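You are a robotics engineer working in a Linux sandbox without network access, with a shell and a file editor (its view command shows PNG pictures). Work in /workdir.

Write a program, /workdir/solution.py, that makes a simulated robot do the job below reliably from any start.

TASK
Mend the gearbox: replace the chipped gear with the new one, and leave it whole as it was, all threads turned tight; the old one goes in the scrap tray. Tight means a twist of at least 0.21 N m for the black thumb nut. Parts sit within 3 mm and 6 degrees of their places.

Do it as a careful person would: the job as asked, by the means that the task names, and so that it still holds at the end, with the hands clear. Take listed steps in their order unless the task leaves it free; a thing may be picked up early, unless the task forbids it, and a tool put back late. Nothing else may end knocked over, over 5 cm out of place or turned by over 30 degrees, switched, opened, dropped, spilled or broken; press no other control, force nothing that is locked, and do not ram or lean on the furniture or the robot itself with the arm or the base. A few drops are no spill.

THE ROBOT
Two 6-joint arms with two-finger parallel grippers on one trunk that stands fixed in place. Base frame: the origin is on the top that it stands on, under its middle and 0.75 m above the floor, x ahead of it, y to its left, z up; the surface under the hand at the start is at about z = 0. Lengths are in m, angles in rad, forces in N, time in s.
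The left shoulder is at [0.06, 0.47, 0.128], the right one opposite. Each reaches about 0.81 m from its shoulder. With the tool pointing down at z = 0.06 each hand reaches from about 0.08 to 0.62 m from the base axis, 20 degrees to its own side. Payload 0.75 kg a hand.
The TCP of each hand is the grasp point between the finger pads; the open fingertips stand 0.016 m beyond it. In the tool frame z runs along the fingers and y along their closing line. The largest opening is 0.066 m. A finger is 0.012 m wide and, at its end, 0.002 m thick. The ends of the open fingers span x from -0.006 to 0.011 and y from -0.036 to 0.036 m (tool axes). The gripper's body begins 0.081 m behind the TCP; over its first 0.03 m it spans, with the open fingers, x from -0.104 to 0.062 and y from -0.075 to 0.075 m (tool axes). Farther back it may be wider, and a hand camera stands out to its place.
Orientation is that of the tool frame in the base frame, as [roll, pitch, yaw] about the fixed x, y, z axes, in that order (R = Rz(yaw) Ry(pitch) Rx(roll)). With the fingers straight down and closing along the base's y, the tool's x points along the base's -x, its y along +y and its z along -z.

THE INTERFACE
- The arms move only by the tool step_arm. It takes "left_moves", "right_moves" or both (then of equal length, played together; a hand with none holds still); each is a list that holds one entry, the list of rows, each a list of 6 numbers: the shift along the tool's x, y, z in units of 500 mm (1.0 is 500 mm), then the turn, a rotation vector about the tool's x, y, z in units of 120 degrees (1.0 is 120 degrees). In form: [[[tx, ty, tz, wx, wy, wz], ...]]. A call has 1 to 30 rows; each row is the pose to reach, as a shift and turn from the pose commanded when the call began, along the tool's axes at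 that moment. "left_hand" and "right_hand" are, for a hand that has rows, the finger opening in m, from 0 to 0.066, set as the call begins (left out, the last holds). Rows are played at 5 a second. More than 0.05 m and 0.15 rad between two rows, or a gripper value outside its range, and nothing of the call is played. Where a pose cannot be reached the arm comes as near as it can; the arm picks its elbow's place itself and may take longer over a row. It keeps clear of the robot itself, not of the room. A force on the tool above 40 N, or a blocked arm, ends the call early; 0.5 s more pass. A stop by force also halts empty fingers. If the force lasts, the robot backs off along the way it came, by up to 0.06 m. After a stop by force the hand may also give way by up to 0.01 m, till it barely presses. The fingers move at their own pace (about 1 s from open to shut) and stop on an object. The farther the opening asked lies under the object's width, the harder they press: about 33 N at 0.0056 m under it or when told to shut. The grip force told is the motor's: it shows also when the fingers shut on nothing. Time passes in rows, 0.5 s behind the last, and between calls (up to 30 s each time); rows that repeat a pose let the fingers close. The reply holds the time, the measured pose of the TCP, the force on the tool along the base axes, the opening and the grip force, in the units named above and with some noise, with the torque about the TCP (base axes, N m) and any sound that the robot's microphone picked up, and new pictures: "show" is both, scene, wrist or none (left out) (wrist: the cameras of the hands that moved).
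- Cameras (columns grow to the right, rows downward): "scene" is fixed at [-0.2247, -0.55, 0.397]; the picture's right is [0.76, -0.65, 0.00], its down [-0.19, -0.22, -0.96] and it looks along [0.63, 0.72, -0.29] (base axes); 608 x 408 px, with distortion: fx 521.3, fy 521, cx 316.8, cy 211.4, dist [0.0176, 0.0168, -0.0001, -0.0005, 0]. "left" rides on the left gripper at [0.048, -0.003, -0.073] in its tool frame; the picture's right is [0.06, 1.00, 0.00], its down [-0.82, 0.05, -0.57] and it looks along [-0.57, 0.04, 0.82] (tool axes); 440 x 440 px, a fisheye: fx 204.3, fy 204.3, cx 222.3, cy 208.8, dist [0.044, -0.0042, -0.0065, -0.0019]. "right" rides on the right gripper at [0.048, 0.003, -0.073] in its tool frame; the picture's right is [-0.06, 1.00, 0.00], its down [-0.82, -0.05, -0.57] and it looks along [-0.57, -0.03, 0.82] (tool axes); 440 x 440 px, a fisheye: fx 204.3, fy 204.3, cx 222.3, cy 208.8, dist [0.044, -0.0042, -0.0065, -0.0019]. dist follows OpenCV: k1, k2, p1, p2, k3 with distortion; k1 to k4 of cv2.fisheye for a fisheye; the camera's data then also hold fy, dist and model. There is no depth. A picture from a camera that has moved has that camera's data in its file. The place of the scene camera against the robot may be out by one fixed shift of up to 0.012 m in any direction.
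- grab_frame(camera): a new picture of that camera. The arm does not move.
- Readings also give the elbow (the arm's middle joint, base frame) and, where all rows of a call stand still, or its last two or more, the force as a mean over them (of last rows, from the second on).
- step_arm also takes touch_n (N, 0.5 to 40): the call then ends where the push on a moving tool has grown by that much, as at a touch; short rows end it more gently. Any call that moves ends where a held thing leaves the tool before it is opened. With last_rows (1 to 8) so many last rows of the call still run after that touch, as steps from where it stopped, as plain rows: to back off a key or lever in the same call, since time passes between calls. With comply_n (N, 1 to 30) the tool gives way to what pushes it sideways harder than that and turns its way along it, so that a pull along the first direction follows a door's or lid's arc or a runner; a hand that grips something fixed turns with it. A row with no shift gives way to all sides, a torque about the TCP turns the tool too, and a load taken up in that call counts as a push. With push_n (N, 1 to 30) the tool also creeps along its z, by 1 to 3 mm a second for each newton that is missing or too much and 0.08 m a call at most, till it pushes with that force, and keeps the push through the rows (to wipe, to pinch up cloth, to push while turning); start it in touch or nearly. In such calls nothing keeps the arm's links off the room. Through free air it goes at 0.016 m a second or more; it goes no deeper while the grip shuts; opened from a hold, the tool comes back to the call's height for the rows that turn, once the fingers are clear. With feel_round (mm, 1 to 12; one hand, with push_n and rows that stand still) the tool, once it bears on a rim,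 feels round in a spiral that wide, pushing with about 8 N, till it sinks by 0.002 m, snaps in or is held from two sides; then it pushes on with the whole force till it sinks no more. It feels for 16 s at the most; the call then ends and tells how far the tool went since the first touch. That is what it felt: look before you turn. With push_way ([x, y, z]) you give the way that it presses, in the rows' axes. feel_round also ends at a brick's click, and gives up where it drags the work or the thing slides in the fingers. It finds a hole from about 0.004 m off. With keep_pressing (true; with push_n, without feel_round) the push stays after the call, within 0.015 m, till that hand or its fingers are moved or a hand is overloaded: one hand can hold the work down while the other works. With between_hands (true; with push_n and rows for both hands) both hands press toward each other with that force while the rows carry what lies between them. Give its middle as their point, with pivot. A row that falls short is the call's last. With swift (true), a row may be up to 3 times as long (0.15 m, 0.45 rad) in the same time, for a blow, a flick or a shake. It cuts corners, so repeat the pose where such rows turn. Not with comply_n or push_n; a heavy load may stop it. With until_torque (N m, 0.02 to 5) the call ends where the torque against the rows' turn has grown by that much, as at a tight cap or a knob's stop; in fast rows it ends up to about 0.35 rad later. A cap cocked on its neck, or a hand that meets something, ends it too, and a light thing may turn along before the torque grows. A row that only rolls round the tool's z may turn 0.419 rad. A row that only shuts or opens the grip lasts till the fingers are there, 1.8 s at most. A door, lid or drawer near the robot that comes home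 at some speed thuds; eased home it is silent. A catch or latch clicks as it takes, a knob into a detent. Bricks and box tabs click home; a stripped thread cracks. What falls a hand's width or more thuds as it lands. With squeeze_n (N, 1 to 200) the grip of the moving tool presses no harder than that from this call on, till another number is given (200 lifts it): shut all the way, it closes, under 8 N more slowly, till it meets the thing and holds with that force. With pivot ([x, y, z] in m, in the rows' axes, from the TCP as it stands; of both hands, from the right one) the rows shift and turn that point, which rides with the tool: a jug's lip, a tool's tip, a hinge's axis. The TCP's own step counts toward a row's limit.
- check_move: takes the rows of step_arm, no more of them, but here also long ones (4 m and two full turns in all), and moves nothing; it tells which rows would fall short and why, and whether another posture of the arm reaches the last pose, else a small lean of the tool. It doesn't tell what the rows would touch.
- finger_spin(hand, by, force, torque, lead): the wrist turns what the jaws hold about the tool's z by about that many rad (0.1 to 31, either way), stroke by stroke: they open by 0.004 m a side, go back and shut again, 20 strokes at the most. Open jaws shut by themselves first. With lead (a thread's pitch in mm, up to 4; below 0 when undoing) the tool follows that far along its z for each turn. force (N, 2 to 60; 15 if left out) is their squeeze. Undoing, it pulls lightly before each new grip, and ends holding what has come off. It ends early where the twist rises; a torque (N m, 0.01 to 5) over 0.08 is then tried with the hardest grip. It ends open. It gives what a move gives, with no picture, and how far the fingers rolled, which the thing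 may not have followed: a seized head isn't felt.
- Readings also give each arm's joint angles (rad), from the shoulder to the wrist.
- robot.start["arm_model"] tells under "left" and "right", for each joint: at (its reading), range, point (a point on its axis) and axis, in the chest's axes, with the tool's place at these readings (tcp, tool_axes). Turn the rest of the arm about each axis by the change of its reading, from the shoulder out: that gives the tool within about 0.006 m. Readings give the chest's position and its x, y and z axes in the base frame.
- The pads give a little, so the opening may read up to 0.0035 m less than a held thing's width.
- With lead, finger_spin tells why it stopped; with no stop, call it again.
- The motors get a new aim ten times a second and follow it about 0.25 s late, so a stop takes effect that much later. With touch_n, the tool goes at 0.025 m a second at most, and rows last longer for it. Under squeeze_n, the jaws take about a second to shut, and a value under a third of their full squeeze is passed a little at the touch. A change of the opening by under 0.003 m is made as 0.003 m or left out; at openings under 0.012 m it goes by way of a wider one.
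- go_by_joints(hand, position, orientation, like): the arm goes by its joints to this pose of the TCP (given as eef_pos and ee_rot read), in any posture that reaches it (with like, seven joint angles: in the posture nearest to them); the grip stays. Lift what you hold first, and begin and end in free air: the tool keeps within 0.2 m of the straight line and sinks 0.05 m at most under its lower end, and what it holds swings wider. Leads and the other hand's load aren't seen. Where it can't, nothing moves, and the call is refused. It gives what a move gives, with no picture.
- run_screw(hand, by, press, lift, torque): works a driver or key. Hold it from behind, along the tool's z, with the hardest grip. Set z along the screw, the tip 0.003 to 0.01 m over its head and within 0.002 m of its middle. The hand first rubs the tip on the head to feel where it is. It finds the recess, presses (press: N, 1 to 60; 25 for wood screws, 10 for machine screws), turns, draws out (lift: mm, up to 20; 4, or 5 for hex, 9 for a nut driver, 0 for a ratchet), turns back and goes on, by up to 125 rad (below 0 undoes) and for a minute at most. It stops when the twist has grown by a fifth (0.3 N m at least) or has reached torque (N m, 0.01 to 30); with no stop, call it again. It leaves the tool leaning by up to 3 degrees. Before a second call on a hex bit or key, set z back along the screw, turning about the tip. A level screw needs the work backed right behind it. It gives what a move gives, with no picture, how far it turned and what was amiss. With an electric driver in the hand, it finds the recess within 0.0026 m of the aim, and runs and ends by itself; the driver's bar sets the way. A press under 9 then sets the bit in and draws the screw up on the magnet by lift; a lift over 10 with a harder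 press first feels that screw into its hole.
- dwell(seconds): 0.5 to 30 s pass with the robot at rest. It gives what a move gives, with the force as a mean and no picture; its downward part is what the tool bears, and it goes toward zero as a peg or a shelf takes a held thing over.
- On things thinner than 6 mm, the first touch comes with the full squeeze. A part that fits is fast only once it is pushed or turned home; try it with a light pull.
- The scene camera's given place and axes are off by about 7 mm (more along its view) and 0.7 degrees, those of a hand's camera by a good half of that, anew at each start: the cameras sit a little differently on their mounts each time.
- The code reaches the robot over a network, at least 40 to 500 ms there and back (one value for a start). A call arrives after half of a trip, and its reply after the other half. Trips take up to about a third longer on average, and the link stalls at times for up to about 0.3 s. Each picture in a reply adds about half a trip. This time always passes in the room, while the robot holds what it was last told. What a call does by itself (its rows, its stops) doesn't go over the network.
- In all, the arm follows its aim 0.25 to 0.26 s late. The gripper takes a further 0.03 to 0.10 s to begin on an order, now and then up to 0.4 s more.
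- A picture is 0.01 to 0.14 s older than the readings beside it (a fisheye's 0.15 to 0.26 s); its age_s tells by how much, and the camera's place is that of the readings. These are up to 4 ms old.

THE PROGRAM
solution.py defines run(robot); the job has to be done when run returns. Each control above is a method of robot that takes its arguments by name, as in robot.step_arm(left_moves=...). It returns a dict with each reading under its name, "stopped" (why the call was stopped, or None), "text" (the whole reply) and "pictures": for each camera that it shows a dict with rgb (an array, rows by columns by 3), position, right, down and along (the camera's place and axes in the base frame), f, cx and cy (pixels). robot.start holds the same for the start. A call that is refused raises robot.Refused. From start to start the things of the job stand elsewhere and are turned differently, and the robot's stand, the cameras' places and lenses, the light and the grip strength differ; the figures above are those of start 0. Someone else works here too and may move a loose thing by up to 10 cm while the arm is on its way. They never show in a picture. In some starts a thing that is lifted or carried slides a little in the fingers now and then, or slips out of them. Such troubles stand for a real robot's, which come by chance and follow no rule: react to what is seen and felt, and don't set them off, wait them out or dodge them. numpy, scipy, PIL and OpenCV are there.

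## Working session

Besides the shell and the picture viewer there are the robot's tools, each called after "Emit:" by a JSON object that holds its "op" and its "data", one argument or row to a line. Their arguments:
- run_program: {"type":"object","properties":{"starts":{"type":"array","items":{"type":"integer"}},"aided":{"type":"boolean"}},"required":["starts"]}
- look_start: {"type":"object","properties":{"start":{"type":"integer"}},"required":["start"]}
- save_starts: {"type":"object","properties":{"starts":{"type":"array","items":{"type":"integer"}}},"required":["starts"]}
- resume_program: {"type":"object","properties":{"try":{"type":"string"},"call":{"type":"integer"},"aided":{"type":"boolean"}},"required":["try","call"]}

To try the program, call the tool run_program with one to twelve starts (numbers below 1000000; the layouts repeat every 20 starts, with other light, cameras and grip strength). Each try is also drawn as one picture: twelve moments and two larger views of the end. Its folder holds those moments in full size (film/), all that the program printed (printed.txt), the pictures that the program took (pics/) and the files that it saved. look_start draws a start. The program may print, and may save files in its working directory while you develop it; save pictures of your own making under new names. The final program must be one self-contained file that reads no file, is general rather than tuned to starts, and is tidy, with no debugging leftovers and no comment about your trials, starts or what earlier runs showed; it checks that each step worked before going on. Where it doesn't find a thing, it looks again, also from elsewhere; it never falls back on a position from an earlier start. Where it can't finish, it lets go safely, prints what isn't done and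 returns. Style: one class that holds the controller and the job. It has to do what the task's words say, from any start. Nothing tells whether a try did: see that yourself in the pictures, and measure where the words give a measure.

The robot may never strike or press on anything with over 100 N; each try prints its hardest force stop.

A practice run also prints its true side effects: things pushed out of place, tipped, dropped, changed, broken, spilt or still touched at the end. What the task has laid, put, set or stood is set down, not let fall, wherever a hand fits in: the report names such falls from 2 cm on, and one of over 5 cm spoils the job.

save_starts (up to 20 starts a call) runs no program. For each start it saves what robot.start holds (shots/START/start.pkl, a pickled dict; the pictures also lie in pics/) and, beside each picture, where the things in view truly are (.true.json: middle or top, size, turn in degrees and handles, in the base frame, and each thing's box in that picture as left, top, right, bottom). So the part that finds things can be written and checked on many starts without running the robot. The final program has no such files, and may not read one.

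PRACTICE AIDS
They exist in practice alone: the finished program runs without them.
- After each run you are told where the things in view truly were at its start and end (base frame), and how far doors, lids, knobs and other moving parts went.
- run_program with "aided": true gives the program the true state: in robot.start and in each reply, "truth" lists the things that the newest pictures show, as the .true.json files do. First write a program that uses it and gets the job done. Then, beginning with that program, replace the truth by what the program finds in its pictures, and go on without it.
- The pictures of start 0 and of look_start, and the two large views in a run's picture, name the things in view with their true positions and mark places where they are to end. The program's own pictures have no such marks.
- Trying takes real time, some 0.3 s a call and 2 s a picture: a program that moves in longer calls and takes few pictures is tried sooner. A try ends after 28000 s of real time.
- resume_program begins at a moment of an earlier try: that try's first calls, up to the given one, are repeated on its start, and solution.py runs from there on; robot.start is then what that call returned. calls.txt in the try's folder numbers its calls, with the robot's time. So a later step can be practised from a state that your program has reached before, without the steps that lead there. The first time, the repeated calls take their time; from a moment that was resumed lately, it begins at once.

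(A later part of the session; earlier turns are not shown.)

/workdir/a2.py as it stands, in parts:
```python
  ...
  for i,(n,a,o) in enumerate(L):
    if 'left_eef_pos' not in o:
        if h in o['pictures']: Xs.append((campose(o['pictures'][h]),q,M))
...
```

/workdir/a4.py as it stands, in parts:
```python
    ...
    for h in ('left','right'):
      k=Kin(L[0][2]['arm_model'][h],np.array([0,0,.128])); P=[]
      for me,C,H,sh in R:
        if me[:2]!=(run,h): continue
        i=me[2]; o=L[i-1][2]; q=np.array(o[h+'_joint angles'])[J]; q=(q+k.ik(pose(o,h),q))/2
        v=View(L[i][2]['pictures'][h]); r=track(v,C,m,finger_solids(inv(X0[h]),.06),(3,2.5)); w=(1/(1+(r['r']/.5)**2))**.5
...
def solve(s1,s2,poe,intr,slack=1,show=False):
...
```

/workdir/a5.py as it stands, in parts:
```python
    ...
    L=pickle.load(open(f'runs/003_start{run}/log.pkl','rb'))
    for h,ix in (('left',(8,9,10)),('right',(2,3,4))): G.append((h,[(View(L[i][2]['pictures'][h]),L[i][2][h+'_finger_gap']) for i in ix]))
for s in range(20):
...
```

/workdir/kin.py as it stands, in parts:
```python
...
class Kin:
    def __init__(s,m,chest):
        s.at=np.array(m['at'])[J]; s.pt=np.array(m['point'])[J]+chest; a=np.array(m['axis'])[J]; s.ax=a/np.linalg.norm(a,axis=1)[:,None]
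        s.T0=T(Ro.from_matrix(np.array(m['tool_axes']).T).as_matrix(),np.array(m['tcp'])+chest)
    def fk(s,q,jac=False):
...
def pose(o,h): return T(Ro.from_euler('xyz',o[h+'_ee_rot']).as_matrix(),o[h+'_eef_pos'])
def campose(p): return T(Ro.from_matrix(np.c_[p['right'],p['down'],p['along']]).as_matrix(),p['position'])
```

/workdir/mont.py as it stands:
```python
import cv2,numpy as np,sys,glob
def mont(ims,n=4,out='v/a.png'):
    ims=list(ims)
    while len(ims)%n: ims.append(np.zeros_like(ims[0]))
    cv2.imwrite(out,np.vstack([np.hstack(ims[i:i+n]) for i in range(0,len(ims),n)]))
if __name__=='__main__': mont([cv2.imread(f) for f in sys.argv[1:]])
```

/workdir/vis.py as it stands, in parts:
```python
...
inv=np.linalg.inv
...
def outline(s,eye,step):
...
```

```bash
cd /workdir
mkdir -p src; cat > src/10_geometry.py <<'E'
"""Mends the gearbox with the hand cameras as the only measuring tools.

The gearbox serves as the calibration target for both arms, and all poses are kept in its
frame (the "room"): origin on the table under its middle, y along the end plate, z up.
"""
from types import SimpleNamespace as Record

import cv2
import numpy as np
from numpy.linalg import inv, norm
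from scipy.spatial.transform import Rotation

# ---------------------------------------------------------------- geometry


def rot(vector):
    return cv2.Rodrigues(np.asarray(vector, float))[0]


def rotvec(matrix):
    return Rotation.from_matrix(matrix).as_rotvec()


def frame(position=(0, 0, 0), axes=np.eye(3)):
    pose = np.eye(4)
    pose[:3, :3], pose[:3, 3] = axes, position
    return pose


def twist(x):
    return frame(x[:3], rot(x[3:]))


def level(position, yaw=0.0):
    return frame(position, rot([0, 0, yaw]))


def downward(position, yaw):
    """Tool pose with the fingers down and the camera facing along the heading yaw."""
    return level(position, yaw) @ np.diag([-1.0, 1.0, -1.0, 1.0])


def heading(tool):
    return np.arctan2(-tool[0, 1], tool[1, 1])


def wrap(angle, period=2 * np.pi):
    return (angle + period / 2) % period - period / 2


def apply(pose, points):
    return np.asarray(points) @ pose[:3, :3].T + pose[:3, 3]


def difference(goal, pose):
    return np.r_[goal[:3, 3] - pose[:3, 3], rotvec(goal[:3, :3] @ pose[:3, :3].T)]


def unit(vectors):
    return vectors / (norm(vectors, axis=-1, keepdims=True) + 1e-12)


# ---------------------------------------------------------------- arm kinematics

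JOINTS = [0, 1, 3, 4, 5, 6]
DEAD_BAND = np.array([2.5, 16, 6, 0.7, 2.5, 3]) * 1e-3
# Expected size of an arm's errors: joint zeros, sag, and a small twist of each link.
ERROR_SIZE = np.r_[0.06, [0.025] * 5, [0.015] * 6,
                   0.03, 0.03, 0.001, [0.004] * 3, ([0.0008] * 3 + [0.005] * 3) * 5]


def chain(arm, q, errors=None):
    """Tool pose, joint Jacobian and link frames: as read, or in the room with the errors."""
    pose, links = np.eye(4), []
    if errors is not None:
        q = q + errors[:6] + errors[6:12] * chain(arm, q)[1][2]
        pose = arm.stand
    for j in range(6):
        pose = pose @ frame(arm.points[j])
        if errors is not None:
            pose = pose @ twist(errors[12 + 6 * j:18 + 6 * j])
        links.append(pose)
        turn = rot(arm.axes[j] * (q[j] - arm.zero[j]))
        pose = pose @ frame(-turn @ arm.points[j], turn)
    pose, links = pose @ arm.tool, np.array(links)
    axes = np.einsum("jab,jb->ja", links[:, :3, :3], arm.axes)
    return pose, np.vstack([np.cross(axes, pose[:3, 3] - links[:, :3, 3]).T, axes.T]), links


def joints_for(arm, goal, q, errors=None):
    """Joint angles near q that come closest to the goal, and what they miss it by."""
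    for _ in range(25):
        pose, jacobian, _ = chain(arm, q, errors)
        miss = difference(goal, pose)
        if norm(miss) < 2e-5:
            break
        step = np.linalg.solve(jacobian.T @ jacobian + 1e-6 * np.eye(6), jacobian.T @ miss)
        q = np.clip(q + step * min(1, 0.5 / np.abs(step).max()), *arm.limits)
    return q, norm(miss)


def fit_errors(arm):
    """The arm's errors that best explain where its camera was seen to be."""
    errors = arm.errors
    for _ in range(2):
        matrix, vector = np.diag(ERROR_SIZE ** -2), -errors / ERROR_SIZE ** 2
        for q, camera, weight in arm.sightings:
            tool, jacobian, links = chain(arm, q, errors)
            expected = tool @ arm.mount
            joints = jacobian.copy()
            joints[:3] += np.cross(jacobian[3:].T, expected[:3, 3] - tool[:3, 3]).T
            slopes = [joints, joints * jacobian[2]]
            for link in links:
                axes = link[:3, :3]
                lever = np.cross(axes.T, expected[:3, 3] - link[:3, 3]).T
                slopes.append(np.block([[axes, lever], [np.zeros((3, 3)), axes]]))
            slopes = np.hstack(slopes)
            miss = difference(camera, expected)
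            weight = weight / (1 + (miss @ weight @ miss / 60 if len(arm.sightings) > 10 else 0))
            matrix = matrix + slopes.T @ weight @ slopes
            vector = vector + slopes.T @ weight @ miss
        errors = errors + np.linalg.solve(matrix, vector)
    return errors


E
cat > src/20_vision.py <<'E'
# ---------------------------------------------------------------- pictures and solids

WOOD, BLUE, GREY, STEEL, BLACK, UNSEEN = range(6)
TINT = np.array([-0.7, 0.5, -0.15, -0.1, -0.1, 0.0])
LIGHTNESS = np.array([1.0, 0.6, 1.0, 1.0, -0.3, 0.0])
EDGE_INSET = np.array([0.0, 0.47, 0.4, 0.0, -0.06, 0.0])


def make_view(picture):
    rgb = picture["rgb"].astype(np.float32)
    smooth = cv2.GaussianBlur(rgb, (0, 0), 0.7) + 12
    axes = Rotation.from_matrix(np.c_[picture["right"], picture["down"], picture["along"]])
    return Record(rgb=rgb, read=frame(picture["position"], axes.as_matrix()),
                  cues=np.dstack([np.log(smooth[..., 2] / smooth[..., 0]), np.log(smooth.mean(2))]),
                  focal=np.array([picture["f"], picture["fy"]]), dist=picture["dist"],
                  centre=np.array([picture["cx"], picture["cy"]]))


def stretch(view, angle):
    k, a = view.dist, np.minimum(angle * angle, 1.9)
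    return 1 + a * (k[0] + a * (k[1] + a * (k[2] + a * k[3])))


def project(view, points):
    """Fisheye pixels of points in the camera's frame."""
    radius = np.hypot(points[..., 0], points[..., 1]) + 1e-12
    angle = np.arctan2(radius, points[..., 2])
    scale = angle * stretch(view, angle) / radius
    return view.centre + view.focal * points[..., :2] * scale[..., None]


def in_picture(view, pixels):
    size = np.array(view.rgb.shape[1::-1])
    inside = ((pixels > 4) & (pixels < size - 5)).all(-1)
    return inside & (norm((pixels - view.centre) / view.focal, axis=-1) < 1.05)


def sample(image, pixels):
    return cv2.remap(image, pixels.astype(np.float32), None, cv2.INTER_LINEAR)


def ring(radius, count=32):
    angles = np.arange(count) * 2 * np.pi / count
    return radius * np.c_[np.cos(angles), np.sin(angles)]


def oblong(x, y):
    return np.array([[x, y], [-x, y], [-x, -y], [x, -y]])


def bevelled(corners, cut):
    before, after = (unit(np.roll(corners, s, 0) - corners) * cut for s in (1, -1))
    return np.stack([corners + before, corners + after], 1).reshape(-1, 2)


def prism(corners, bottom, top, kind):
    count = len(corners)
    return np.c_[corners, np.full(count, bottom)], np.c_[corners, np.full(count, top)], kind


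def moved(solids, pose):
    return [(apply(pose, low), apply(pose, high), kind) for low, high, kind in solids]


def faces(solid):
    """Outward normals and offsets of a convex prism's sides, bottom and top."""
    low, high, _ = solid
    k = len(low) // 3
    caps = [np.cross(rim[k] - rim[0], rim[2 * k] - rim[0]) for rim in (low, high)]
    normals = unit(np.vstack([np.cross(np.roll(low, -1, 0) - low, high - low)] + caps))
    anchors = np.vstack([low, low[0], high[0]])
    normals *= np.sign(((anchors - (low + high).mean(0) / 2) * normals).sum(1))[:, None]
    return normals, (normals * anchors).sum(1)


def first_hit(solids, eye, rays):
    """Index of the solid that each ray from the eye meets first, or -1."""
    depth, which = np.full(len(rays), np.inf), np.full(len(rays), -1)
    for index, solid in enumerate(solids):
        corners = np.vstack(solid[:2]) - eye
        middle = corners.mean(0)
        size = ((corners - middle) ** 2).sum(1).max()
        near = np.flatnonzero(middle @ middle - (rays @ middle) ** 2 < size)
        normals, offsets = faces(solid)
        slope = rays[near] @ normals.T
        reach = (offsets - normals @ eye) / np.where(slope == 0, 1e-12, slope)
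        enter = np.where(slope < 0, reach, 0).max(1)
        hit = (enter < np.where(slope >= 0, reach, np.inf).min(1)) & (enter < depth[near])
        depth[near[hit]], which[near[hit]] = enter[hit], index
    return which


def contour(solid, eye, spacing=0.012):
    """Points on a solid's outline (of steel: of its top), with tangents and outward ways."""
    low, high, kind = solid
    normals, offsets = faces(solid)
    facing = normals @ eye > offsets
    side = facing[:-2]
    top, bottom, upright = side != facing[-1], side != facing[-2], side != np.roll(side, 1)
    middle = (low + high).mean(0) / 2
    if kind == STEEL:
        top, bottom, upright, middle = side | True, side & False, side & False, high.mean(0)
    begins = np.vstack([high[top], low[bottom], low[upright]])
    ends = np.vstack([np.roll(high, -1, 0)[top], np.roll(low, -1, 0)[bottom], high[upright]])
    spans = norm(unit(begins - eye) - unit(ends - eye), axis=1) + 1e-9
    marks = np.arange(spacing / 2, spans.sum(), spacing)
    edge = np.searchsorted(np.cumsum(spans), marks)
    along = (ends - begins)[edge]
    points = ends[edge] - along * ((np.cumsum(spans)[edge] - marks) / spans[edge])[:, None]
    outward = unit(np.cross(along, points - eye))
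    return points, unit(along), outward * np.sign(((points - middle) * outward).sum(1))[:, None]


def pixel_normals(view, camera, points, tangents, outward):
    pixels, along, out = (project(view, apply(inv(camera), points + 1e-4 * way))
                          for way in (0, tangents, outward))
    normals = unit((along - pixels)[:, ::-1] * [1, -1])
    return pixels, normals * np.sign((normals * (out - pixels)).sum(1))[:, None]


def edge_sites(view, camera, solids, others=()):
    """Where the solids' outlines should show, and which change of tint or light marks them."""
    eye = camera[:3, 3]
    owners = [i for i, solid in enumerate(solids) if solid[2] != UNSEEN]
    outlines = [contour(solids[i], eye) for i in owners]
    points, tangents, outward = (np.vstack(column) for column in zip(*outlines))
    owner = np.repeat(owners, [len(outline[0]) for outline in outlines])
    scene = list(solids) + list(others) + moved(view.fingers, camera)
    rays = np.vstack([unit(points - eye) + outward * k for k in (-0.01, -0.001, 0.001, 0.01)])
    hits = first_hit(scene, eye, unit(rays)).reshape(4, -1)
    deep, inner, outer, far = np.array([solid[2] for solid in scene] + [WOOD])[hits]
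    pixels, normals = pixel_normals(view, camera, points, tangents, outward)
    dark = (inner == BLACK) | (outer == BLACK)
    change = np.c_[TINT[outer] - TINT[inner], dark * (LIGHTNESS[outer] - LIGHTNESS[inner])]
    good = ((hits[1] == owner) & (deep == inner) & (far == outer) & (outer != UNSEEN)
            & in_picture(view, pixels) & (norm(change, axis=1) > 0.3))
    return points[good], pixels[good], normals[good], unit(change[good]), EDGE_INSET[inner[good]]


def find_edges(view, pixels, normals, change, reach):
    """How far along each normal the expected change lies, and whether it is there at all."""
    steps = np.arange(-reach - 1.5, reach + 1.51, 0.5)
    cues = sample(view.cues, pixels[:, None] + normals[:, None] * steps[:, None])
    profile = (cues * change[:, None]).sum(2)
    rise, steps = profile[:, 6:] - profile[:, :-6], steps[3:-3]
    best = (np.minimum(rise, 0.5 + 0.1 * rise) * (1 - 0.4 * (steps / reach) ** 2)).argmax(1)
    shift, found = steps[best], rise[np.arange(len(best)), best] > 0.12
    if reach > 3:
        return shift, found
    steps = np.arange(-2.5, 2.51, 0.25)
    rgb = sample(view.rgb, pixels[:, None] + normals[:, None] * (shift[:, None] + steps)[..., None])
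    sign = np.sign(change)
    profile = np.where(sign[:, 1:] != 0, rgb.mean(2) * sign[:, 1:],
                       (rgb[..., 2] - rgb[..., 0]) * sign[:, :1])
    rise = np.diff(profile, axis=1)
    rise = np.maximum(rise - 0.3 * rise.max(1, keepdims=True), 0) + 1e-9
    return shift + rise @ (steps[1:] - 0.125) / rise.sum(1), found


def track(view, camera, sites, reaches, hold=None):
    """Fits the camera's pose in a thing's frame to the edges that sites(camera) expects.

    hold gives the standard deviations with which the thing keeps its first pose, in its own axes.
    """
    first = camera
    stiffness = np.diag(np.full(6, 1e-6) if hold is None else 0.5 / np.square(hold))
    damping = np.diag([1e5] * 3 + [10.0] * 3)
    for reach in reaches:
        points, pixels, normals, change, inset = sites(camera)
        count = len(points)
        if count < 20:
            return Record(camera=first, share=0.0, count=count)
        shift, found = find_edges(view, pixels, normals, change, reach)
        seen = (pixels + normals * (shift + inset)[:, None])[found]
        points, normals = points[found], normals[found]
        for round_ in range(8):
            local = apply(inv(camera), points)
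            pixels = project(view, local)
            miss = ((seen - pixels) * normals).sum(1)
            slopes = np.stack([((project(view, local + 1e-6 * way) - pixels) * normals).sum(1) * 1e6
                               for way in camera[:3, :3]], 1)
            slopes = np.c_[slopes, np.cross(points, slopes)]
            scale = max(0.5, 0.5 * reach * 0.75 ** round_)
            weights = (1 + (miss / scale) ** 2) ** (-1 if round_ < 4 or reach < 3 else -2)
            information = slopes.T @ (slopes * weights[:, None])
            strayed = difference(first @ inv(camera), np.eye(4))
            step = np.linalg.solve(information + stiffness + damping,
                                   slopes.T @ (weights * miss) - stiffness @ strayed)
            camera = inv(twist(step)) @ camera
    return Record(camera=camera, share=(np.abs(miss) < 1).sum() / count, count=count,
                  information=information, points=points, miss=miss)


# ---------------------------------------------------------------- the hand

TIP = 0.016
PAD_X = 0.003


def finger_solids(gap):
    """Hulls of the fingers in the tool's frame, a little oversize."""
    solids = []
    for side in (-1, 1):
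        def section(x0, x1, inner, outer, z):
            y0, y1 = side * (gap / 2 + inner), side * (gap / 2 + outer)
            return np.array([[x0, y0, z], [x1, y0, z], [x1, y1, z], [x0, y1, z]])
        waist = section(-0.02, 0.0195, 0.003, 0.024, -0.03)
        solids += [(section(-0.002, 0.0095, -0.001, 0.003, TIP + 0.001), waist, UNSEEN),
                   (section(-0.02, 0.021, 0.003, 0.043, -0.028),
                    section(-0.03, 0.026, 0.005, 0.043, -0.07), UNSEEN)]
    return solids + [prism(oblong(0.07, 0.08) - [0.04, 0], -0.12, -0.062, UNSEEN)]


def finger_sites(view, mount, gap):
    """The back, end and inner edge of both fingers, dark against what lies behind."""
    edges = (([17.7, 22.0, -30], [8.52, 2.24, 15.97], [1, 1, 1], np.linspace(0.03, 0.9, 22)),
             ([8.52, 0.08, 15.97], [-1.03, -0.04, 15.75], [0, -1, 0], np.linspace(0.2, 0.85, 6)),
             ([-1.03, -0.04, 15.75], [-25.3, 6.74, -50], [0, -1, 0], np.linspace(0.04, 1, 30)))
    rows = []
    for side in (np.array([1, -1, 1]), np.ones(3)):
        for begin, end, outward, shares in edges:
            begin, end = ((np.array(p) / 1000 + [0, gap / 2, 0]) * side for p in (begin, end))
            rows += [(begin + (end - begin) * s, unit(end - begin), outward * side) for s in shares]
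    points, tangents, outward = (np.array(column) for column in zip(*rows))
    pixels, normals = pixel_normals(view, mount, points, tangents, outward)
    return points, pixels, normals, np.tile([0.0, 1.0], (len(rows), 1)), np.zeros(len(rows))


E
cat > src/30_parts.py <<'E'
# ---------------------------------------------------------------- the gearbox

SHAFT_Y, STUD_Y = 0.022, 0.092
SHAFT_TOP, STUD_TOP = 0.110, 0.123
GEAR_HEIGHT = 0.013
LAYER = [0.0362 + 0.0131 * k for k in range(5)]
PLATE_Z, NUT_Z = 0.101, 0.111
HOUSING = np.array([[46.4, 50], [20.5, 109.7], [-20.5, 109.7], [-46.4, 50],
                    [-50.2, -54.7], [-20.3, -109.7], [20.3, -109.7], [50.2, -54.7]]) / 1000


def fixed_solids():
    """What stays in place: base, housing, bolts, posts, shafts and the three lowest gears."""
    solids = [prism(oblong(0.065, 0.1347), 0.0009, 0.0104, BLUE),
              prism(bevelled(HOUSING, 0.003), 0.0104, 0.0316, GREY)]
    solids += [prism(ring(0.0073, 12) + at, 0.0104, 0.0152, GREY) for at in oblong(0.05, 0.12)]
    for y, radius, top in ((-SHAFT_Y, 0.031, LAYER[1]), (SHAFT_Y, 0.022, LAYER[2])):
        solids.append(prism(ring(radius, 16) + [0, y], 0.0316, top, UNSEEN))
    for side in (-1, 1):
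        for y, radius, top in ((STUD_Y, 0.0105, PLATE_Z), (STUD_Y, 0.0045, STUD_TOP),
                               (SHAFT_Y, 0.0075, SHAFT_TOP)):
            solids.append(prism(ring(radius, 12) + [0, side * y], 0.0316, top, UNSEEN))
    return solids


def make_part(name, sort, y, z, radius, height, solids, teeth=0):
    """A loose part; its frame lies in the middle of its underside."""
    return Record(name=name, sort=sort, seat=frame([0, y, z]), pose=frame([0, y, z]), radius=radius,
                  height=height, solids=solids, teeth=teeth, fitted=True)


def make_gear(name, teeth, side, layer, hub=False):
    radius = 0.001 * (teeth + 2)
    solids = [prism(ring(radius), 0, GEAR_HEIGHT, UNSEEN)]
    solids += [prism(ring(0.0135), GEAR_HEIGHT, 0.025, UNSEEN)] * hub
    return make_part(name, "gear", side * SHAFT_Y, LAYER[layer], radius, GEAR_HEIGHT, solids, teeth)


def make_parts():
    """The parts in the order in which they come off, the chipped gear last."""
    nut = [prism(ring(0.0136), 0.0064, 0.0144, BLACK), prism(ring(0.008), 0, 0.0064, UNSEEN)]
    plate = [prism(bevelled(oblong(x, y), 0.004), 0, 0.01, STEEL)
             for x, y in ((0.0232, 0.0452), (0.0151, 0.1079))]
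    return [make_part("left thumb nut", "nut", STUD_Y, NUT_Z, 0.014, 0.0145, nut),
            make_part("right thumb nut", "nut", -STUD_Y, NUT_Z, 0.014, 0.0145, nut),
            make_part("end plate", "plate", 0, PLATE_Z, 0.023, 0.01, plate),
            make_part("bronze collar", "collar", -SHAFT_Y, LAYER[4], 0.013, 0.012,
                      [prism(ring(0.013), 0, 0.012, UNSEEN)]),
            make_gear("hub gear", 25, 1, 3, hub=True),
            make_gear("nineteen-tooth gear", 19, -1, 3),
            make_gear("left twenty-two-tooth gear", 22, 1, 2),
            make_gear("right twenty-two-tooth gear", 22, -1, 2),
            make_gear("chipped gear", 25, -1, 1)]


E
cat > src/50_control.py <<'E'
OPEN = 0.066
TRAVEL_Z = 0.17
SHIFT_UNIT, TURN_UNIT = 0.5, np.radians(120)


class GearboxRepair:
    """The controller of both arms, and the job."""

    def __init__(self, robot):
        self.robot = robot
        self.reply = robot.start
        self.arms = {name: self.make_arm(name) for name in ("left", "right")}
        self.parts = make_parts()
        self.read_joints()

    def make_arm(self, name):
        model = self.robot.start["arm_model"][name]
        chest = np.round(self.robot.start["chest position"], 3)
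        tool_axes = Rotation.from_matrix(np.transpose(model["tool_axes"])).as_matrix()
        limits = np.array(model["range"])[JOINTS].T + [[0.03], [-0.03]]
        limits[0, 2] = 0.33
        arm = Record(name=name, side=1 if name == "left" else -1, limits=limits,
                     zero=np.array(model["at"])[JOINTS], axes=unit(np.array(model["axis"])[JOINTS]),
                     points=np.array(model["point"])[JOINTS] + chest,
                     tool=frame(model["tcp"] + chest, tool_axes), stand=np.eye(4),
                     errors=np.zeros(len(ERROR_SIZE)), sightings=[], wind=np.zeros(6),
                     held=None, grip=None)
        arm.mount = inv(arm.tool) @ make_view(self.robot.start["pictures"][name]).read
        return arm

    # ------------------------------------------------------------ readings and moves

    def call(self, control, **arguments):
        self.reply = getattr(self.robot, control)(**arguments)
        self.read_joints()
        return self.reply

    def read_joints(self):
        """The joint and the pose readings are both rounded, so their mean is used."""
        for name, arm in self.arms.items():
            q = np.array(self.reply[name + "_joint angles"])[JOINTS]
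            axes = Rotation.from_euler("xyz", self.reply[name + "_ee_rot"]).as_matrix()
            arm.q = (q + joints_for(arm, frame(self.reply[name + "_eef_pos"], axes), q)[0]) / 2

    def gap(self, arm):
        return self.reply[arm.name + "_finger_gap"]

    @staticmethod
    def tool(arm):
        return chain(arm, arm.q, arm.errors)[0]

    def play(self, arm, path, opening=None, **options):
        """Plays a path of joint angles, leading each joint by its dead band."""
        for begin in range(0, len(path), 30):
            start, rows = arm.q, []
            origin, wind, aim = inv(chain(arm, start + arm.wind)[0]), arm.wind, start
            for q in path[begin:begin + 30]:
                moves = np.abs(q - aim) > 0.0004 + 0.1 * DEAD_BAND
                wind = np.where(moves, np.sign(q - aim) * DEAD_BAND, wind)
                aim = np.where(moves, q, aim)
                row = origin @ chain(arm, aim + wind)[0]
                rows.append([*(row[:3, 3] / SHIFT_UNIT), *(rotvec(row[:3, :3]) / TURN_UNIT)])
            arguments = {arm.name + "_moves": [rows], **options}
            if opening is not None:
                arguments[arm.name + "_hand"] = float(opening)
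            self.call("step_arm", **arguments)
            followed = (arm.q - start) * np.sign(wind) > 0.003
            slack = np.clip(aim + wind - arm.q, -DEAD_BAND, DEAD_BAND)
            arm.wind = np.where(followed, wind, slack)
            arm.strain = aim + wind - arm.q - arm.wind
            if self.reply["stopped"]:
                arm.wind = np.zeros(6)
                return False
        return True

    def line(self, arm, goal, pace=0.02, start=None):
        """Joint path along a straight line, slowing down at its end."""
        q = arm.q if start is None else start
        pose = chain(arm, q, arm.errors)[0]
        shift = goal[:3, 3] - pose[:3, 3]
        swing = self.wrist_turn(arm, goal) - self.wrist_turn(arm, pose)
        lean = rotvec(rot([0, 0, -swing]) @ goal[:3, :3] @ pose[:3, :3].T)
        count = int(max(norm(shift) / pace, (abs(swing) + norm(lean)) / 0.1)) + 1
        shares = np.arange(1.0, count + 1)
        if norm(shift) / count > 0.006 or abs(swing) > 0.1:
            shares = np.r_[0.3, shares[:-1], count - 0.4, count - 0.1, count]
        path = []
        for share in shares / count:
            axes = rot([0, 0, swing * share]) @ rot(lean * share) @ pose[:3, :3]
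            q, _ = joints_for(arm, frame(pose[:3, 3] + shift * share, axes), q, arm.errors)
            path.append(q)
        return path

    @staticmethod
    def shoulder(arm):
        return apply(arm.stand, arm.points[1] + arm.errors[12:15])

    def bearing(self, arm, position):
        """The heading from the arm's shoulder to a position."""
        x, y = (position - self.shoulder(arm)) @ arm.stand[:3, :2]
        return np.arctan2(y, x) + rotvec(arm.stand[:3, :3])[2]

    def wrist_turn(self, arm, pose):
        """The pose's heading, counted so that it never passes the wrist's stop."""
        bearing = self.bearing(arm, pose[:3, 3])
        return bearing + wrap(heading(pose) - bearing)

    def move(self, arm, goal, pace=0.02, **options):
        return self.play(arm, self.line(arm, goal, pace), **options)

    def trim(self, arm, goal, point, within=0.0003, tries=5):
        """Brings a point of the tool onto its goal sideways with the easy-going wrist alone."""
        for _ in range(tries):
            pose, jacobian, _ = chain(arm, arm.q, arm.errors)
            miss = np.r_[(apply(goal, point) - apply(pose, point))[:2], difference(goal, pose)[5]]
            if norm(miss[:2]) < within and abs(miss[2]) < within * 12:
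                return True
            jacobian[:3] += np.cross(jacobian[3:].T, pose[:3, :3] @ point).T
            step = np.linalg.solve(jacobian[[0, 1, 5], 3:], miss)
            self.play(arm, [arm.q + np.r_[0, 0, 0, np.clip(0.8 * step, -0.03, 0.03)]])
        return False

    def set_fingers(self, arm, opening, **options):
        self.call("step_arm", **{arm.name + "_moves": [[[0.0] * 6]],
                                 arm.name + "_hand": float(opening)}, **options)

    # ------------------------------------------------------------ looking and calibration

    def snap(self, arm):
        """A picture from the hand at rest."""
        self.call("dwell", seconds=0.5)
        view = make_view(self.robot.grab_frame(camera=arm.name)["pictures"][arm.name])
        view.fingers = moved(finger_solids(self.gap(arm)), inv(arm.mount))
        view.camera = self.tool(arm) @ arm.mount
        return view

    def gearbox(self):
        fitted = [moved(part.solids, part.pose) for part in self.parts if part.fitted]
        return sum(fitted, fixed_solids())

    def sight_gearbox(self, arm, view, reaches=(5, 3, 2.5)):
        """Refines the arm's calibration from a picture that shows the gearbox."""
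        load = []
        if arm.held:
            load = [(low, high, UNSEEN) for low, high, _ in moved(arm.held.solids, inv(arm.mount) @ arm.grip)]
        solids = self.gearbox()
        fit = track(view, view.camera, lambda c: edge_sites(view, c, solids, moved(load, c)), reaches)
        if fit.share < 0.7 or fit.count < 150:
            return fit, False
        lever = np.eye(6)
        lever[:3, 3:] = np.cross(np.eye(3), fit.camera[:3, 3]).T
        spread = 0.5 * lever @ inv(fit.information) @ lever.T
        spread += np.diag(np.square([0.0002] * 3 + [0.0008] * 3))
        arm.sightings.append((arm.q, fit.camera, inv(spread)))
        del arm.sightings[12:-40]
        arm.errors = fit_errors(arm)
        view.camera = self.tool(arm) @ arm.mount
        return fit, True

    def find_mount(self, arm, view):
        """Finds where the camera sits on the hand from the fingers in its picture."""
        gap = self.gap(arm)
        fit = track(view, arm.mount, lambda m: finger_sites(view, m, gap), (20, 10, 5, 2.5, 2.5),
                    hold=[0.006] * 3 + [0.008] * 3)
        if fit.share > 0.75:
            arm.mount = fit.camera
        return fit, fit.share > 0.75

E
cat > build.sh <<'E'
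cd /workdir; cat src/*.py > job.py; python3 -c "import job"
E
cat > dev.py <<'E'
"""debug harness: logs calls, checkpoints state"""
import pickle,glob,os,time,traceback,job
from job import *
np.set_printoptions(precision=1,suppress=True,linewidth=200)
class Spy:
    def __init__(s,r): s.r=r; s.start=r.start; s.Refused=r.Refused; s.log=[]; s.f=open('log.txt','w',buffering=1)
    def __getattr__(s,n):
        def f(**k):
            o=getattr(s.r,n)(**k); s.log.append((n,k,{a:b for a,b in o.items() if a!='pictures'}))
            if 'truth' in o: s.truth=o['truth']
            if o.get('stopped') or n in('finger_spin','check_move') or 'sound' in o['text'] or 'feel_round' in k:
                print('   !!',len(s.log),n,o.get('stopped'),'|'.join(l for l in o['text'].split('\n') if not l.startswith(('left_','right_','chest','left joints','right joints'))),file=s.f)
            return o
        return f
class Dev(GearboxRepair):
    def __init__(s,robot,state=None):
        s.views=[]; spy=Spy(robot); s.n0=0
        if state:
            s.robot=spy; s.reply=robot.start; s.__dict__.update(pickle.load(open(state,'rb'))); s.read_joints()
        else: super().__init__(spy)
    def say(s,*a): print(s.n0+len(s.robot.log),round(s.reply['clock']),*a,file=s.robot.f)
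    def mark(s,name):
        d={k:v for k,v in s.__dict__.items() if k not in('robot','reply','views')}; d['n0']=s.n0+len(s.robot.log)
        pickle.dump(d,open(f"state_{d['n0']}.pkl",'wb')); s.say('=== MARK',name)
    def snap(s,arm):
        v=super().snap(arm)
        s.views.append(dict(rgb=v.rgb.astype(np.uint8),n=s.n0+len(s.robot.log),arm=arm.name,camera=v.camera,mount=arm.mount,gap=s.gap(arm),focal=v.focal,centre=v.centre,dist=v.dist,held=arm.held and arm.held.name,grip=arm.grip,parts=[(p.name,p.pose,p.fitted) for p in s.parts],truth=s.robot.__dict__.get('truth'),stand=arm.stand))
        v.id=len(s.views)-1
        return v
    def sight_gearbox(s,arm,view,*a):
        c=view.camera; fit,ok=super().sight_gearbox(arm,view,*a); tip=apply(inv(arm.mount),[0,0,TIP])
        s.say('  sight',view.__dict__.get('id'),arm.name,ok,round(fit.share,2),fit.count,'tip',(apply(fit.camera,tip)-apply(c,tip))*1e3,'rot',difference(fit.camera,c)[3:]*1e3)
        if 'id' in view.__dict__: s.views[view.id]['camera']=view.camera
        return fit,ok
    def where(s,arm,tag='',goal=None):
        t=s.tool(arm); r=s.reply; h=arm.name
        s.say(tag,'tip',apply(t,[0,0,TIP])*1e3,'lean',np.degrees(t[:2,2]),'yaw',round(np.degrees(heading(t)),1),'gap',round(s.gap(arm)*1e3,1),r[h+'_grasp_force'],'F',r[h+'_wrist_force'],r[h+'_ft_torque'])
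    def true(s,name):
        for t in s.robot.truth:
            if t['name']==name and 'centre' in t: s.say('     TRUE',name,(np.array(t['centre'])-s.g)*1e3,t['yaw'],t['tilt'])
    def close(s):
        pickle.dump(s.views,open('views.pkl','wb')); pickle.dump(s.robot.log,open('log.pkl','wb'))
E
cat > exp.py <<'E'
from dev import *
def rest(s,a): s.move(a,a.stand@downward([.28,a.side*.45,.25],-a.side*.5))
def setup(s):
    g=[t for t in s.robot.start['truth'] if t['name']=='end plate'][0]['centre']; s.g=g=np.array([g[0],g[1],0])
    L,R=s.arms['left'],s.arms['right']
    for a in (L,R): a.stand=frame(-g)
    rest(s,L)
    for a in (R,L):
        s.move(a,a.stand@downward([.28,a.side*.35,.17],-a.side*1.2)); m=a.mount; fit,ok=s.find_mount(a,s.snap(a)); s.say('mount',fit.share,difference(a.mount,m)*1e3)
        for i,(x,y,z,yaw) in enumerate([(0,.08,.2,-1.57),(0,.1,.16,-2.3),(-.05,.03,.16,-1.3),(.01,.0,.16,-1.57),(-.02,.0,.16,-.6),(0,.1,.16,0),(0,0,.16,.8),(0,.0,.16,1.5),(-.02,-.05,.16,0)]):
            G=downward([x,y*a.side,z],yaw*a.side); d=G[:2,3]-s.shoulder(a)[:2]; G[:2,3]-=d*max(0,1-.54/norm(d))
            s.move(a,G); s.sight_gearbox(a,s.snap(a),(20,14,8,5,3,2.5) if i<3 else (8,5,3,2.5))
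        if a is R: rest(s,a)
    s.mark('calibrated')
def come(s,a,G,pt,opening=None):
    up=lambda d: frame([0,0,d])@G
    s.move(a,up(.03),opening=opening); s.where(a,'  30'); s.move(a,up(.018),.004); s.where(a,'  18'); n=len(s.robot.log); s.trim(a,G,pt); s.where(a,f'  trim{len(s.robot.log)-n}')
    s.sight_gearbox(a,s.snap(a))
    s.move(a,up(.005),.004); s.where(a,'   5'); s.move(a,G,.003); s.where(a,'   0');n=len(s.robot.log); s.trim(a,G,pt); s.where(a,f'  trim{len(s.robot.log)-n}')
E
cat > solution.py <<'E'
import sys; sys.path.insert(0,'/workdir')
from exp import *
def run(robot):
    s=Dev(robot)
    try:
        setup(s); a=s.arms['left']
        G=downward([0,STUD_Y,.113+TIP],-1.0); come(s,a,G,np.array([0,0,.008]),.045)
        s.sight_gearbox(a,s.snap(a)); s.mark('at nut')
        s.set_fingers(a,0); s.where(a,'shut'); s.snap(a)
        for i in range(5):
            s.call('finger_spin',hand='left',by=-12.,force=30,lead=-1.25); s.where(a,'spun'); s.snap(a); s.true('black thumb nut')
    finally: s.close()
E
sh build.sh
```

```text
(no output)
```

Emit:
{"op": "run_program", "data": {
  "starts": [9],
  "aided": true
}}

```text
start 9: the program ran to its end; ended at 515 s after 92 calls; force stops 0; side effects: gear plate is still touched; picture: runs/004_start9/film.png
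truly, at the start (base frame, m): twenty-eight-tooth gear middle [0.29, -0.002, 0.043], turned 96.0 degrees; sixteen-tooth gear middle [0.29, 0.042, 0.043], turned -90.0 degrees; new gear middle [0.464, 0.286, 0.007], turned -129.0 degrees; nineteen-tooth gear middle [0.29, 0.042, 0.056], turned -90.0 degrees; twenty-two-tooth gear middle [0.29, -0.002, 0.069], turned 98.0 degrees; twenty-two-tooth gear middle [0.29, 0.042, 0.069], turned -90.0 degrees; nineteen-tooth gear middle [0.29, -0.002, 0.082], turned 99.0 degrees; hub gear middle [0.29, 0.042, 0.088], turned -90.0 degrees; bronze collar middle [0.29, -0.002, 0.095], turned -90.0 degrees; end plate middle [0.29, 0.02, 0.106], turned -90.0 degrees; black thumb nut middle [0.29, 0.112, 0.118], turned -90.0 degrees; black thumb nut middle [0.29, -0.072, 0.118], turned -90.0 degrees; chipped gear middle [0.29, -0.002, 0.056], turned 97.0 degrees; scrap tray top [0.366, -0.236, 0.004], turned -77.0 degrees; scrap tray middle [0.366, -0.236, 0.016], turned -77.0 degrees; packing card middle [0.36, 0.28, 0.003], turned -87.0 degrees
truly, at the end (base frame, m): twenty-eight-tooth gear middle [0.29, -0.002, 0.043], turned 96.0 degrees; sixteen-tooth gear middle [0.29, 0.042, 0.043], turned -90.0 degrees; new gear middle [0.464, 0.286, 0.007], turned -129.0 degrees; nineteen-tooth gear middle [0.29, 0.042, 0.056], turned -90.0 degrees; twenty-two-tooth gear middle [0.29, -0.002, 0.069], turned 98.0 degrees; twenty-two-tooth gear middle [0.29, 0.042, 0.069], turned -90.0 degrees; nineteen-tooth gear middle [0.29, -0.002, 0.082], turned 99.0 degrees; hub gear middle [0.29, 0.042, 0.088], turned -90.0 degrees; bronze collar middle [0.29, -0.002, 0.095], turned -90.0 degrees; end plate middle [0.29, 0.02, 0.106], turned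 -90.0 degrees; black thumb nut middle [0.29, 0.112, 0.121], turned 150.0 degrees; black thumb nut middle [0.29, -0.072, 0.118], turned -89.0 degrees; chipped gear middle [0.29, -0.002, 0.056], turned 97.0 degrees; packing card middle [0.36, 0.28, 0.003], turned -87.0 degrees; leaflet middle [0.597, 0.003, 0.133], turned -93.0 degrees; scrap tray middle [0.366, -0.236, 0.016], turned -77.0 degrees
```

```bash
cd /workdir; d=$(ls -d runs/*|tail -1); cat $d/log.txt; tail -3 $d/calls.txt|cut -c1-200
```

```text
4 10 mount 1.0 [ 0.1  1.4 -2.1 -0.7 -3.8 -1.7]
7 17   sight 1 right True 0.98 422 tip [ 2.5 -5.8 -0.4] rot [-16.   38.7  30.5]
10 22   sight 2 right True 0.98 322 tip [-0.6 -0.6  0.3] rot [-4.5  2.1 -0.2]
13 28   sight 3 right True 0.88 352 tip [ 1.1  0.2 -0.8] rot [ 1.5 -2.6  0.8]
16 32   sight 4 right True 0.92 503 tip [-1.1 -1.6 -0.2] rot [1.2 1.2 0.3]
19 37   sight 5 right True 0.84 378 tip [ 0.1 -0.5  0.1] rot [  1.4 -10.3  -0. ]
22 42   sight 6 right True 0.9 367 tip [ 1.1 -0.4 -0.4] rot [-0.5 -6.8 -0.7]
25 47   sight 7 right True 0.94 413 tip [ 0.1 -0.5  0.1] rot [-8.5 -6.9  0.8]
28 52   sight 8 right True 0.93 495 tip [-0.1 -0.6  0.2] rot [-9.5 -3.  -0.7]
31 59   sight 9 right True 0.96 317 tip [ 0.7 -0.2 -0.3] rot [ 0.  -1.  -0.1]
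35 70 mount 0.9741379310344828 [-1.3 -3.8  3.8 -6.1  1.8 -2.2]
38 76   sight 11 left True 0.92 460 tip [-3.2  0.2 -0.7] rot [-24.1  42.2  19.8]
41 81   sight 12 left True 0.87 334 tip [0.1 0.6 0.4] rot [0.3 1.4 0.5]
44 87   sight 13 left True 0.94 400 tip [-0.2  0.6  0.2] rot [-1.7 -1.9  1.5]
47 91   sight 14 left True 0.94 514 tip [-0.1  0.7  0.4] rot [ 1.6  1.  -0.5]
50 97   sight 15 left True 0.95 387 tip [0.3 0.1 0.1] rot [-1.  -1.5  0.1]
53 102   sight 16 left True 0.97 368 tip [0.8 0.6 0.5] rot [-2.  -2.4  0.2]
56 107   sight 17 left True 0.9 402 tip [0.1 0.  0.3] rot [ 4.2 -1.8 -0.6]
59 112   sight 18 left True 0.91 529 tip [0.  0.5 0.5] rot [ 3.4 -1.   0.7]
62 118   sight 19 left True 0.9 340 tip [ 0.9 -0.2 -0.5] rot [ 1.9 -0.6  0.5]
62 118 === MARK calibrated
63 123   30 tip [  0.5  91.1 144.9] lean [ 0.  -0.3] yaw -57.5 gap 44.9 0.1 F [7.1, -12.1, 3.6] [0.3, 0.14, 0.05]
64 124   18 tip [  0.7  91.8 131.9] lean [-0.  -0.2] yaw -57.4 gap 44.9 0.0 F [2.3, -2.9, 4.5] [0.27, 0.17, -0.03]
67 128   trim3 tip [ -0.3  92.1 130.5] lean [-0.2  0. ] yaw -57.1 gap 44.9 0.1 F [0.7, 0.5, 2.5] [-0.26, -0.09, 0.01]
69 129   sight 20 left True 0.88 335 tip [ 0.6 -0.2  0.1] rot [-3.1  1.3 -1.8]
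70 131    5 tip [ -1.7  92.4 118.9] lean [-0.1 -0.1] yaw -57.5 gap 44.9 0.1 F [0.8, -1.9, 5.5] [0.25, 0.2, 0.02]
71 132    0 tip [ -0.3  91.7 111.7] lean [-0.1 -0. ] yaw -57.3 gap 44.9 0.1 F [0.1, -2.6, 4.6] [0.26, 0.25, 0.0]
72 134   trim1 tip [ -0.2  92.  111.3] lean [-0.2  0.1] yaw -57.2 gap 44.9 0.0 F [-0.2, -1.8, 4.8] [0.2, 0.22, -0.01]
74 135   sight 21 left True 0.88 339 tip [ 0.5 -0.2  0.3] rot [-2.6  1.4 -1. ]
74 135 === MARK at nut
75 137 shut tip [ -0.1  92.3 110.6] lean [-0.   0.2] yaw -57.4 gap 27.0 32.6 F [-0.5, 0.9, 7.0] [-0.12, 0.28, -0.11]
   !! 78 finger_spin None clock: 203.1|fingers rolled: -5.76|strokes: 7
78 203 spun tip [  0.2  91.9 113.4] lean [-0.5  0.5] yaw 92.3 gap 41.8 0.1 F [-1.2, 0.0, -0.5] [-0.16, -0.04, 0.03]
80 204      TRUE black thumb nut [  0.  92. 120.] -117.0 0
80 204      TRUE black thumb nut [  0. -92. 118.] -90.0 0
   !! 81 finger_spin None clock: 317.2|fingers rolled: -4.747|strokes: 6
81 317 spun tip [-0.8 90.9 94.9] lean [-1.3  0.5] yaw 112.8 gap 65.8 0.0 F [-0.2, -1.1, 0.9] [0.28, 0.08, -0.06]
83 319      TRUE black thumb nut [  0.  92. 121.] 150.0 0
83 319      TRUE black thumb nut [  0. -92. 118.] -90.0 0
   !! 84 finger_spin the arm has no room for the strokes clock: 363.8|fingers rolled: -0.227|strokes: 3|stopped: the arm has no room for the strokes
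84 364 spun tip [-1.2 94.9 82.5] lean [-1.4  1. ] yaw 110.3 gap 33.3 33.5 F [-6.7, 13.6, 0.4] [-0.3, -0.25, -0.4]
86 365      TRUE black thumb nut [  0.  92. 121.] 150.0 0
86 365      TRUE black thumb nut [  0. -92. 118.] -90.0 0
   !! 87 finger_spin the arm has no room for the strokes clock: 436.0|fingers rolled: -0.559|strokes: 3|stopped: the arm has no room for the strokes
87 436 spun tip [-3.6 95.8 65.5] lean [-1.8  1.6] yaw 111.9 gap 29.6 32.6 F [-1.8, -2.0, 6.7] [0.18, -0.06, -0.58]
89 437      TRUE black thumb nut [  0.  92. 121.] 150.0 0
89 437      TRUE black thumb nut [  0. -92. 118.] -89.0 0
   !! 90 finger_spin the grip shut on nothing clock: 513.4|fingers rolled: -0.244|strokes: 2|stopped: the grip shut on nothing
90 513 spun tip [ 0.6 97.1 44.1] lean [-1.4  1.1] yaw 87.1 gap 18.0 32.8 F [-1.7, 3.0, 4.6] [-0.03, 0.03, 0.01]
92 515      TRUE black thumb nut [  0.  92. 121.] 150.0 0
92 515      TRUE black thumb nut [  0. -92. 118.] -89.0 0
90 513.4 s finger_spin
91 514.7 s dwell
92 515.1 s grab_frame
```

```bash
cd /workdir; cat > show.py <<'E'
"""show.py run idx... [crop=x,y,w,h] [z=2] [n=4]"""
import sys,glob,pickle,cv2,numpy as np
from mont import mont
o=dict(a.split('=') for a in sys.argv[2:] if '=' in a); ix=[int(a) for a in sys.argv[2:] if '=' not in a]
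d=sorted(glob.glob('runs/'+sys.argv[1]+'*'))[-1]; V=pickle.load(open(d+'/views.pkl','rb')); x,y,w,h=map(int,o.get('crop','110,60,220,180').split(',')); z=float(o.get('z',2))
def f(i):
    im=cv2.resize(V[i]['rgb'][y:y+h,x:x+w,::-1],None,fx=z,fy=z,interpolation=cv2.INTER_CUBIC); cv2.putText(im,f"{i%len(V)}/{V[i]['n']}",(3,14),0,.5,(0,255,0)); return im
mont([f(i) for i in ix],int(o.get('n',4)))
E
python3 show.py 004 21 22 23 24 25 26 n=3
```

```text
(no output)
```

View /workdir/v/a.png

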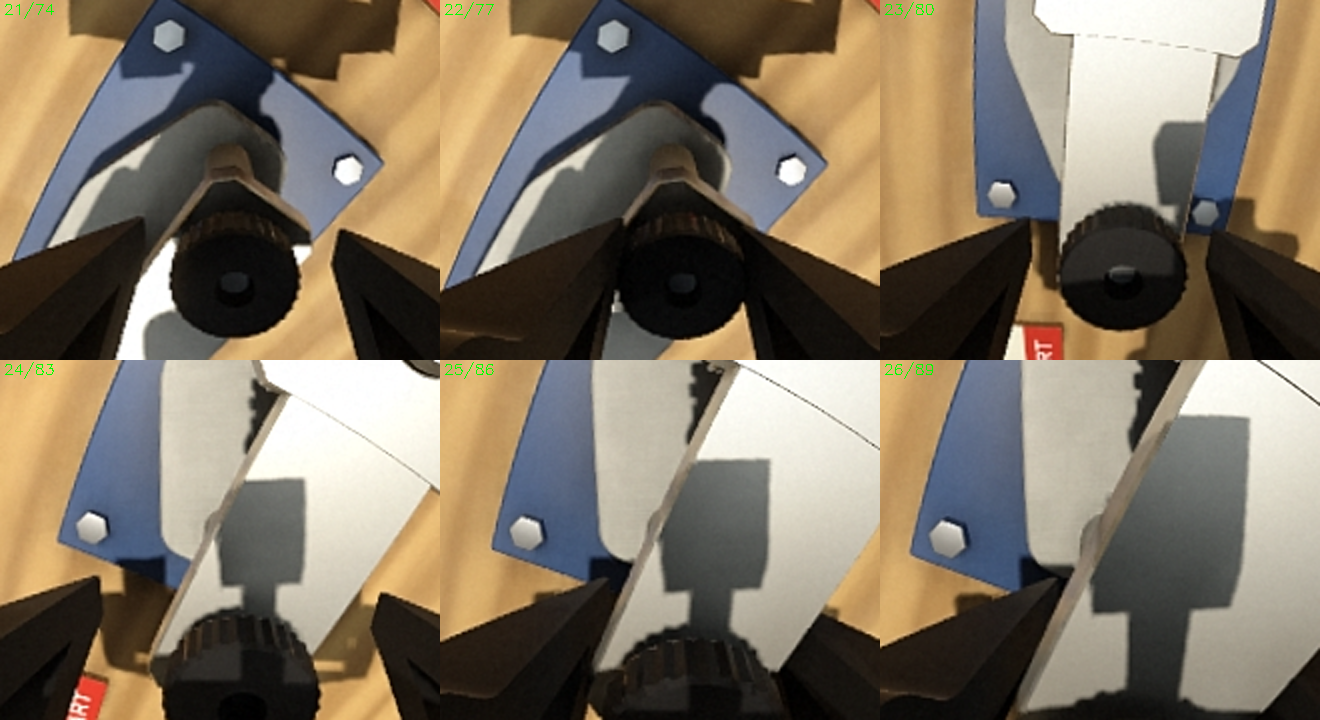

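```bash
cd /workdir
cat >> exp.py <<'E'
def roll(s,a,ang,pace=.35,**k):
    n=int(abs(ang)/pace)+1
    s.call('step_arm',**{a.name+'_moves':[[[0,0,0,0,0,-ang*i/n/TURN_UNIT] for i in range(1,n+1)]]},**k)
def tipz(s,a): return apply(s.tool(a),[0,0,TIP])[2]
def rel(s,a,d,pace=.003,**k): return s.move(a,frame(d)@s.tool(a),pace,**k)
E
cat > solution.py <<'E'
import sys; sys.path.insert(0,'/workdir')
from exp import *
def run(robot):
    s=Dev(robot,'/workdir/runs/004_start9/state_74.pkl')
    def tn():
        t=max([t for t in s.robot.truth if t['name']=='black thumb nut'],key=lambda t:t['centre'][1]); s.say('      TRUE',(np.array(t['centre'])-s.g)*1e3,t['yaw'],t['tilt'],t['foot_top_z'])
    try:
        a=s.arms['left']; rel(s,a,[0,0,.003],opening=.038); b=s.bearing(a,s.tool(a)[:3,3]); z=.114
        for i in range(16):
            roll(s,a,b-1.9-s.wrist_turn(a,s.tool(a)))
            G=downward([0,STUD_Y,z+TIP],heading(s.tool(a))); s.trim(a,G,np.array([0,0,.008]),.0005); s.where(a,'back')
            s.set_fingers(a,0); z=tipz(s,a)
            if i==0:
                for j in range(5): roll(s,a,.015); s.where(a,'  crack')
            roll(s,a,3.8); s.where(a,'turned'); z1=tipz(s,a)
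            rel(s,a,[0,0,.005]); s.where(a,'pulled'); s.snap(a); tn()
            if tipz(s,a)-z1>.0035: break
            s.call('step_arm',left_moves=[[[0,0,.0045/.5,0,0,0]]]); s.set_fingers(a,.038)
        rel(s,a,[0,0,.02]); s.where(a,'up'); s.snap(a); tn(); s.mark('nut off')
    finally: s.close()
E
```

```text
(no output)
```

Emit:
{"op": "resume_program", "data": {
  "try": "004_start9",
  "call": 74,
  "aided": true
}}

```text
start 9: the program ran to its end; ended at 407 s after 186 calls; force stops 0; side effects: none; picture: runs/005_start9/film.png
truly, at the start (base frame, m): twenty-eight-tooth gear middle [0.29, -0.002, 0.043], turned 96.0 degrees; sixteen-tooth gear middle [0.29, 0.042, 0.043], turned -90.0 degrees; new gear middle [0.464, 0.286, 0.007], turned -129.0 degrees; nineteen-tooth gear middle [0.29, 0.042, 0.056], turned -90.0 degrees; twenty-two-tooth gear middle [0.29, -0.002, 0.069], turned 98.0 degrees; twenty-two-tooth gear middle [0.29, 0.042, 0.069], turned -90.0 degrees; nineteen-tooth gear middle [0.29, -0.002, 0.082], turned 99.0 degrees; hub gear middle [0.29, 0.042, 0.088], turned -90.0 degrees; bronze collar middle [0.29, -0.002, 0.095], turned -90.0 degrees; end plate middle [0.29, 0.02, 0.106], turned -90.0 degrees; black thumb nut middle [0.29, 0.112, 0.118], turned -90.0 degrees; black thumb nut middle [0.29, -0.072, 0.118], turned -90.0 degrees; chipped gear middle [0.29, -0.002, 0.056], turned 97.0 degrees; scrap tray top [0.366, -0.236, 0.004], turned -77.0 degrees; scrap tray middle [0.366, -0.236, 0.016], turned -77.0 degrees; packing card middle [0.36, 0.28, 0.003], turned -87.0 degrees
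truly, at the end (base frame, m): twenty-eight-tooth gear middle [0.29, -0.002, 0.043], turned 96.0 degrees; sixteen-tooth gear middle [0.29, 0.042, 0.043], turned -90.0 degrees; new gear middle [0.464, 0.286, 0.007], turned -129.0 degrees; nineteen-tooth gear middle [0.29, 0.042, 0.056], turned -90.0 degrees; twenty-two-tooth gear middle [0.29, -0.002, 0.069], turned 98.0 degrees; twenty-two-tooth gear middle [0.29, 0.042, 0.069], turned -90.0 degrees; nineteen-tooth gear middle [0.29, -0.002, 0.082], turned 99.0 degrees; hub gear middle [0.29, 0.042, 0.088], turned -90.0 degrees; bronze collar middle [0.29, -0.002, 0.095], turned -90.0 degrees; end plate middle [0.29, 0.02, 0.106], turned -90.0 degrees; black thumb nut middle [0.29, 0.112, 0.126], turned -84.0 degrees; black thumb nut middle [0.29, -0.072, 0.118], turned -90.0 degrees; chipped gear middle [0.29, -0.002, 0.056], turned 97.0 degrees; packing card middle [0.36, 0.28, 0.003], turned -87.0 degrees; leaflet middle [0.597, 0.003, 0.133], turned -93.0 degrees; scrap tray middle [0.366, -0.236, 0.016], turned -77.0 degrees
```

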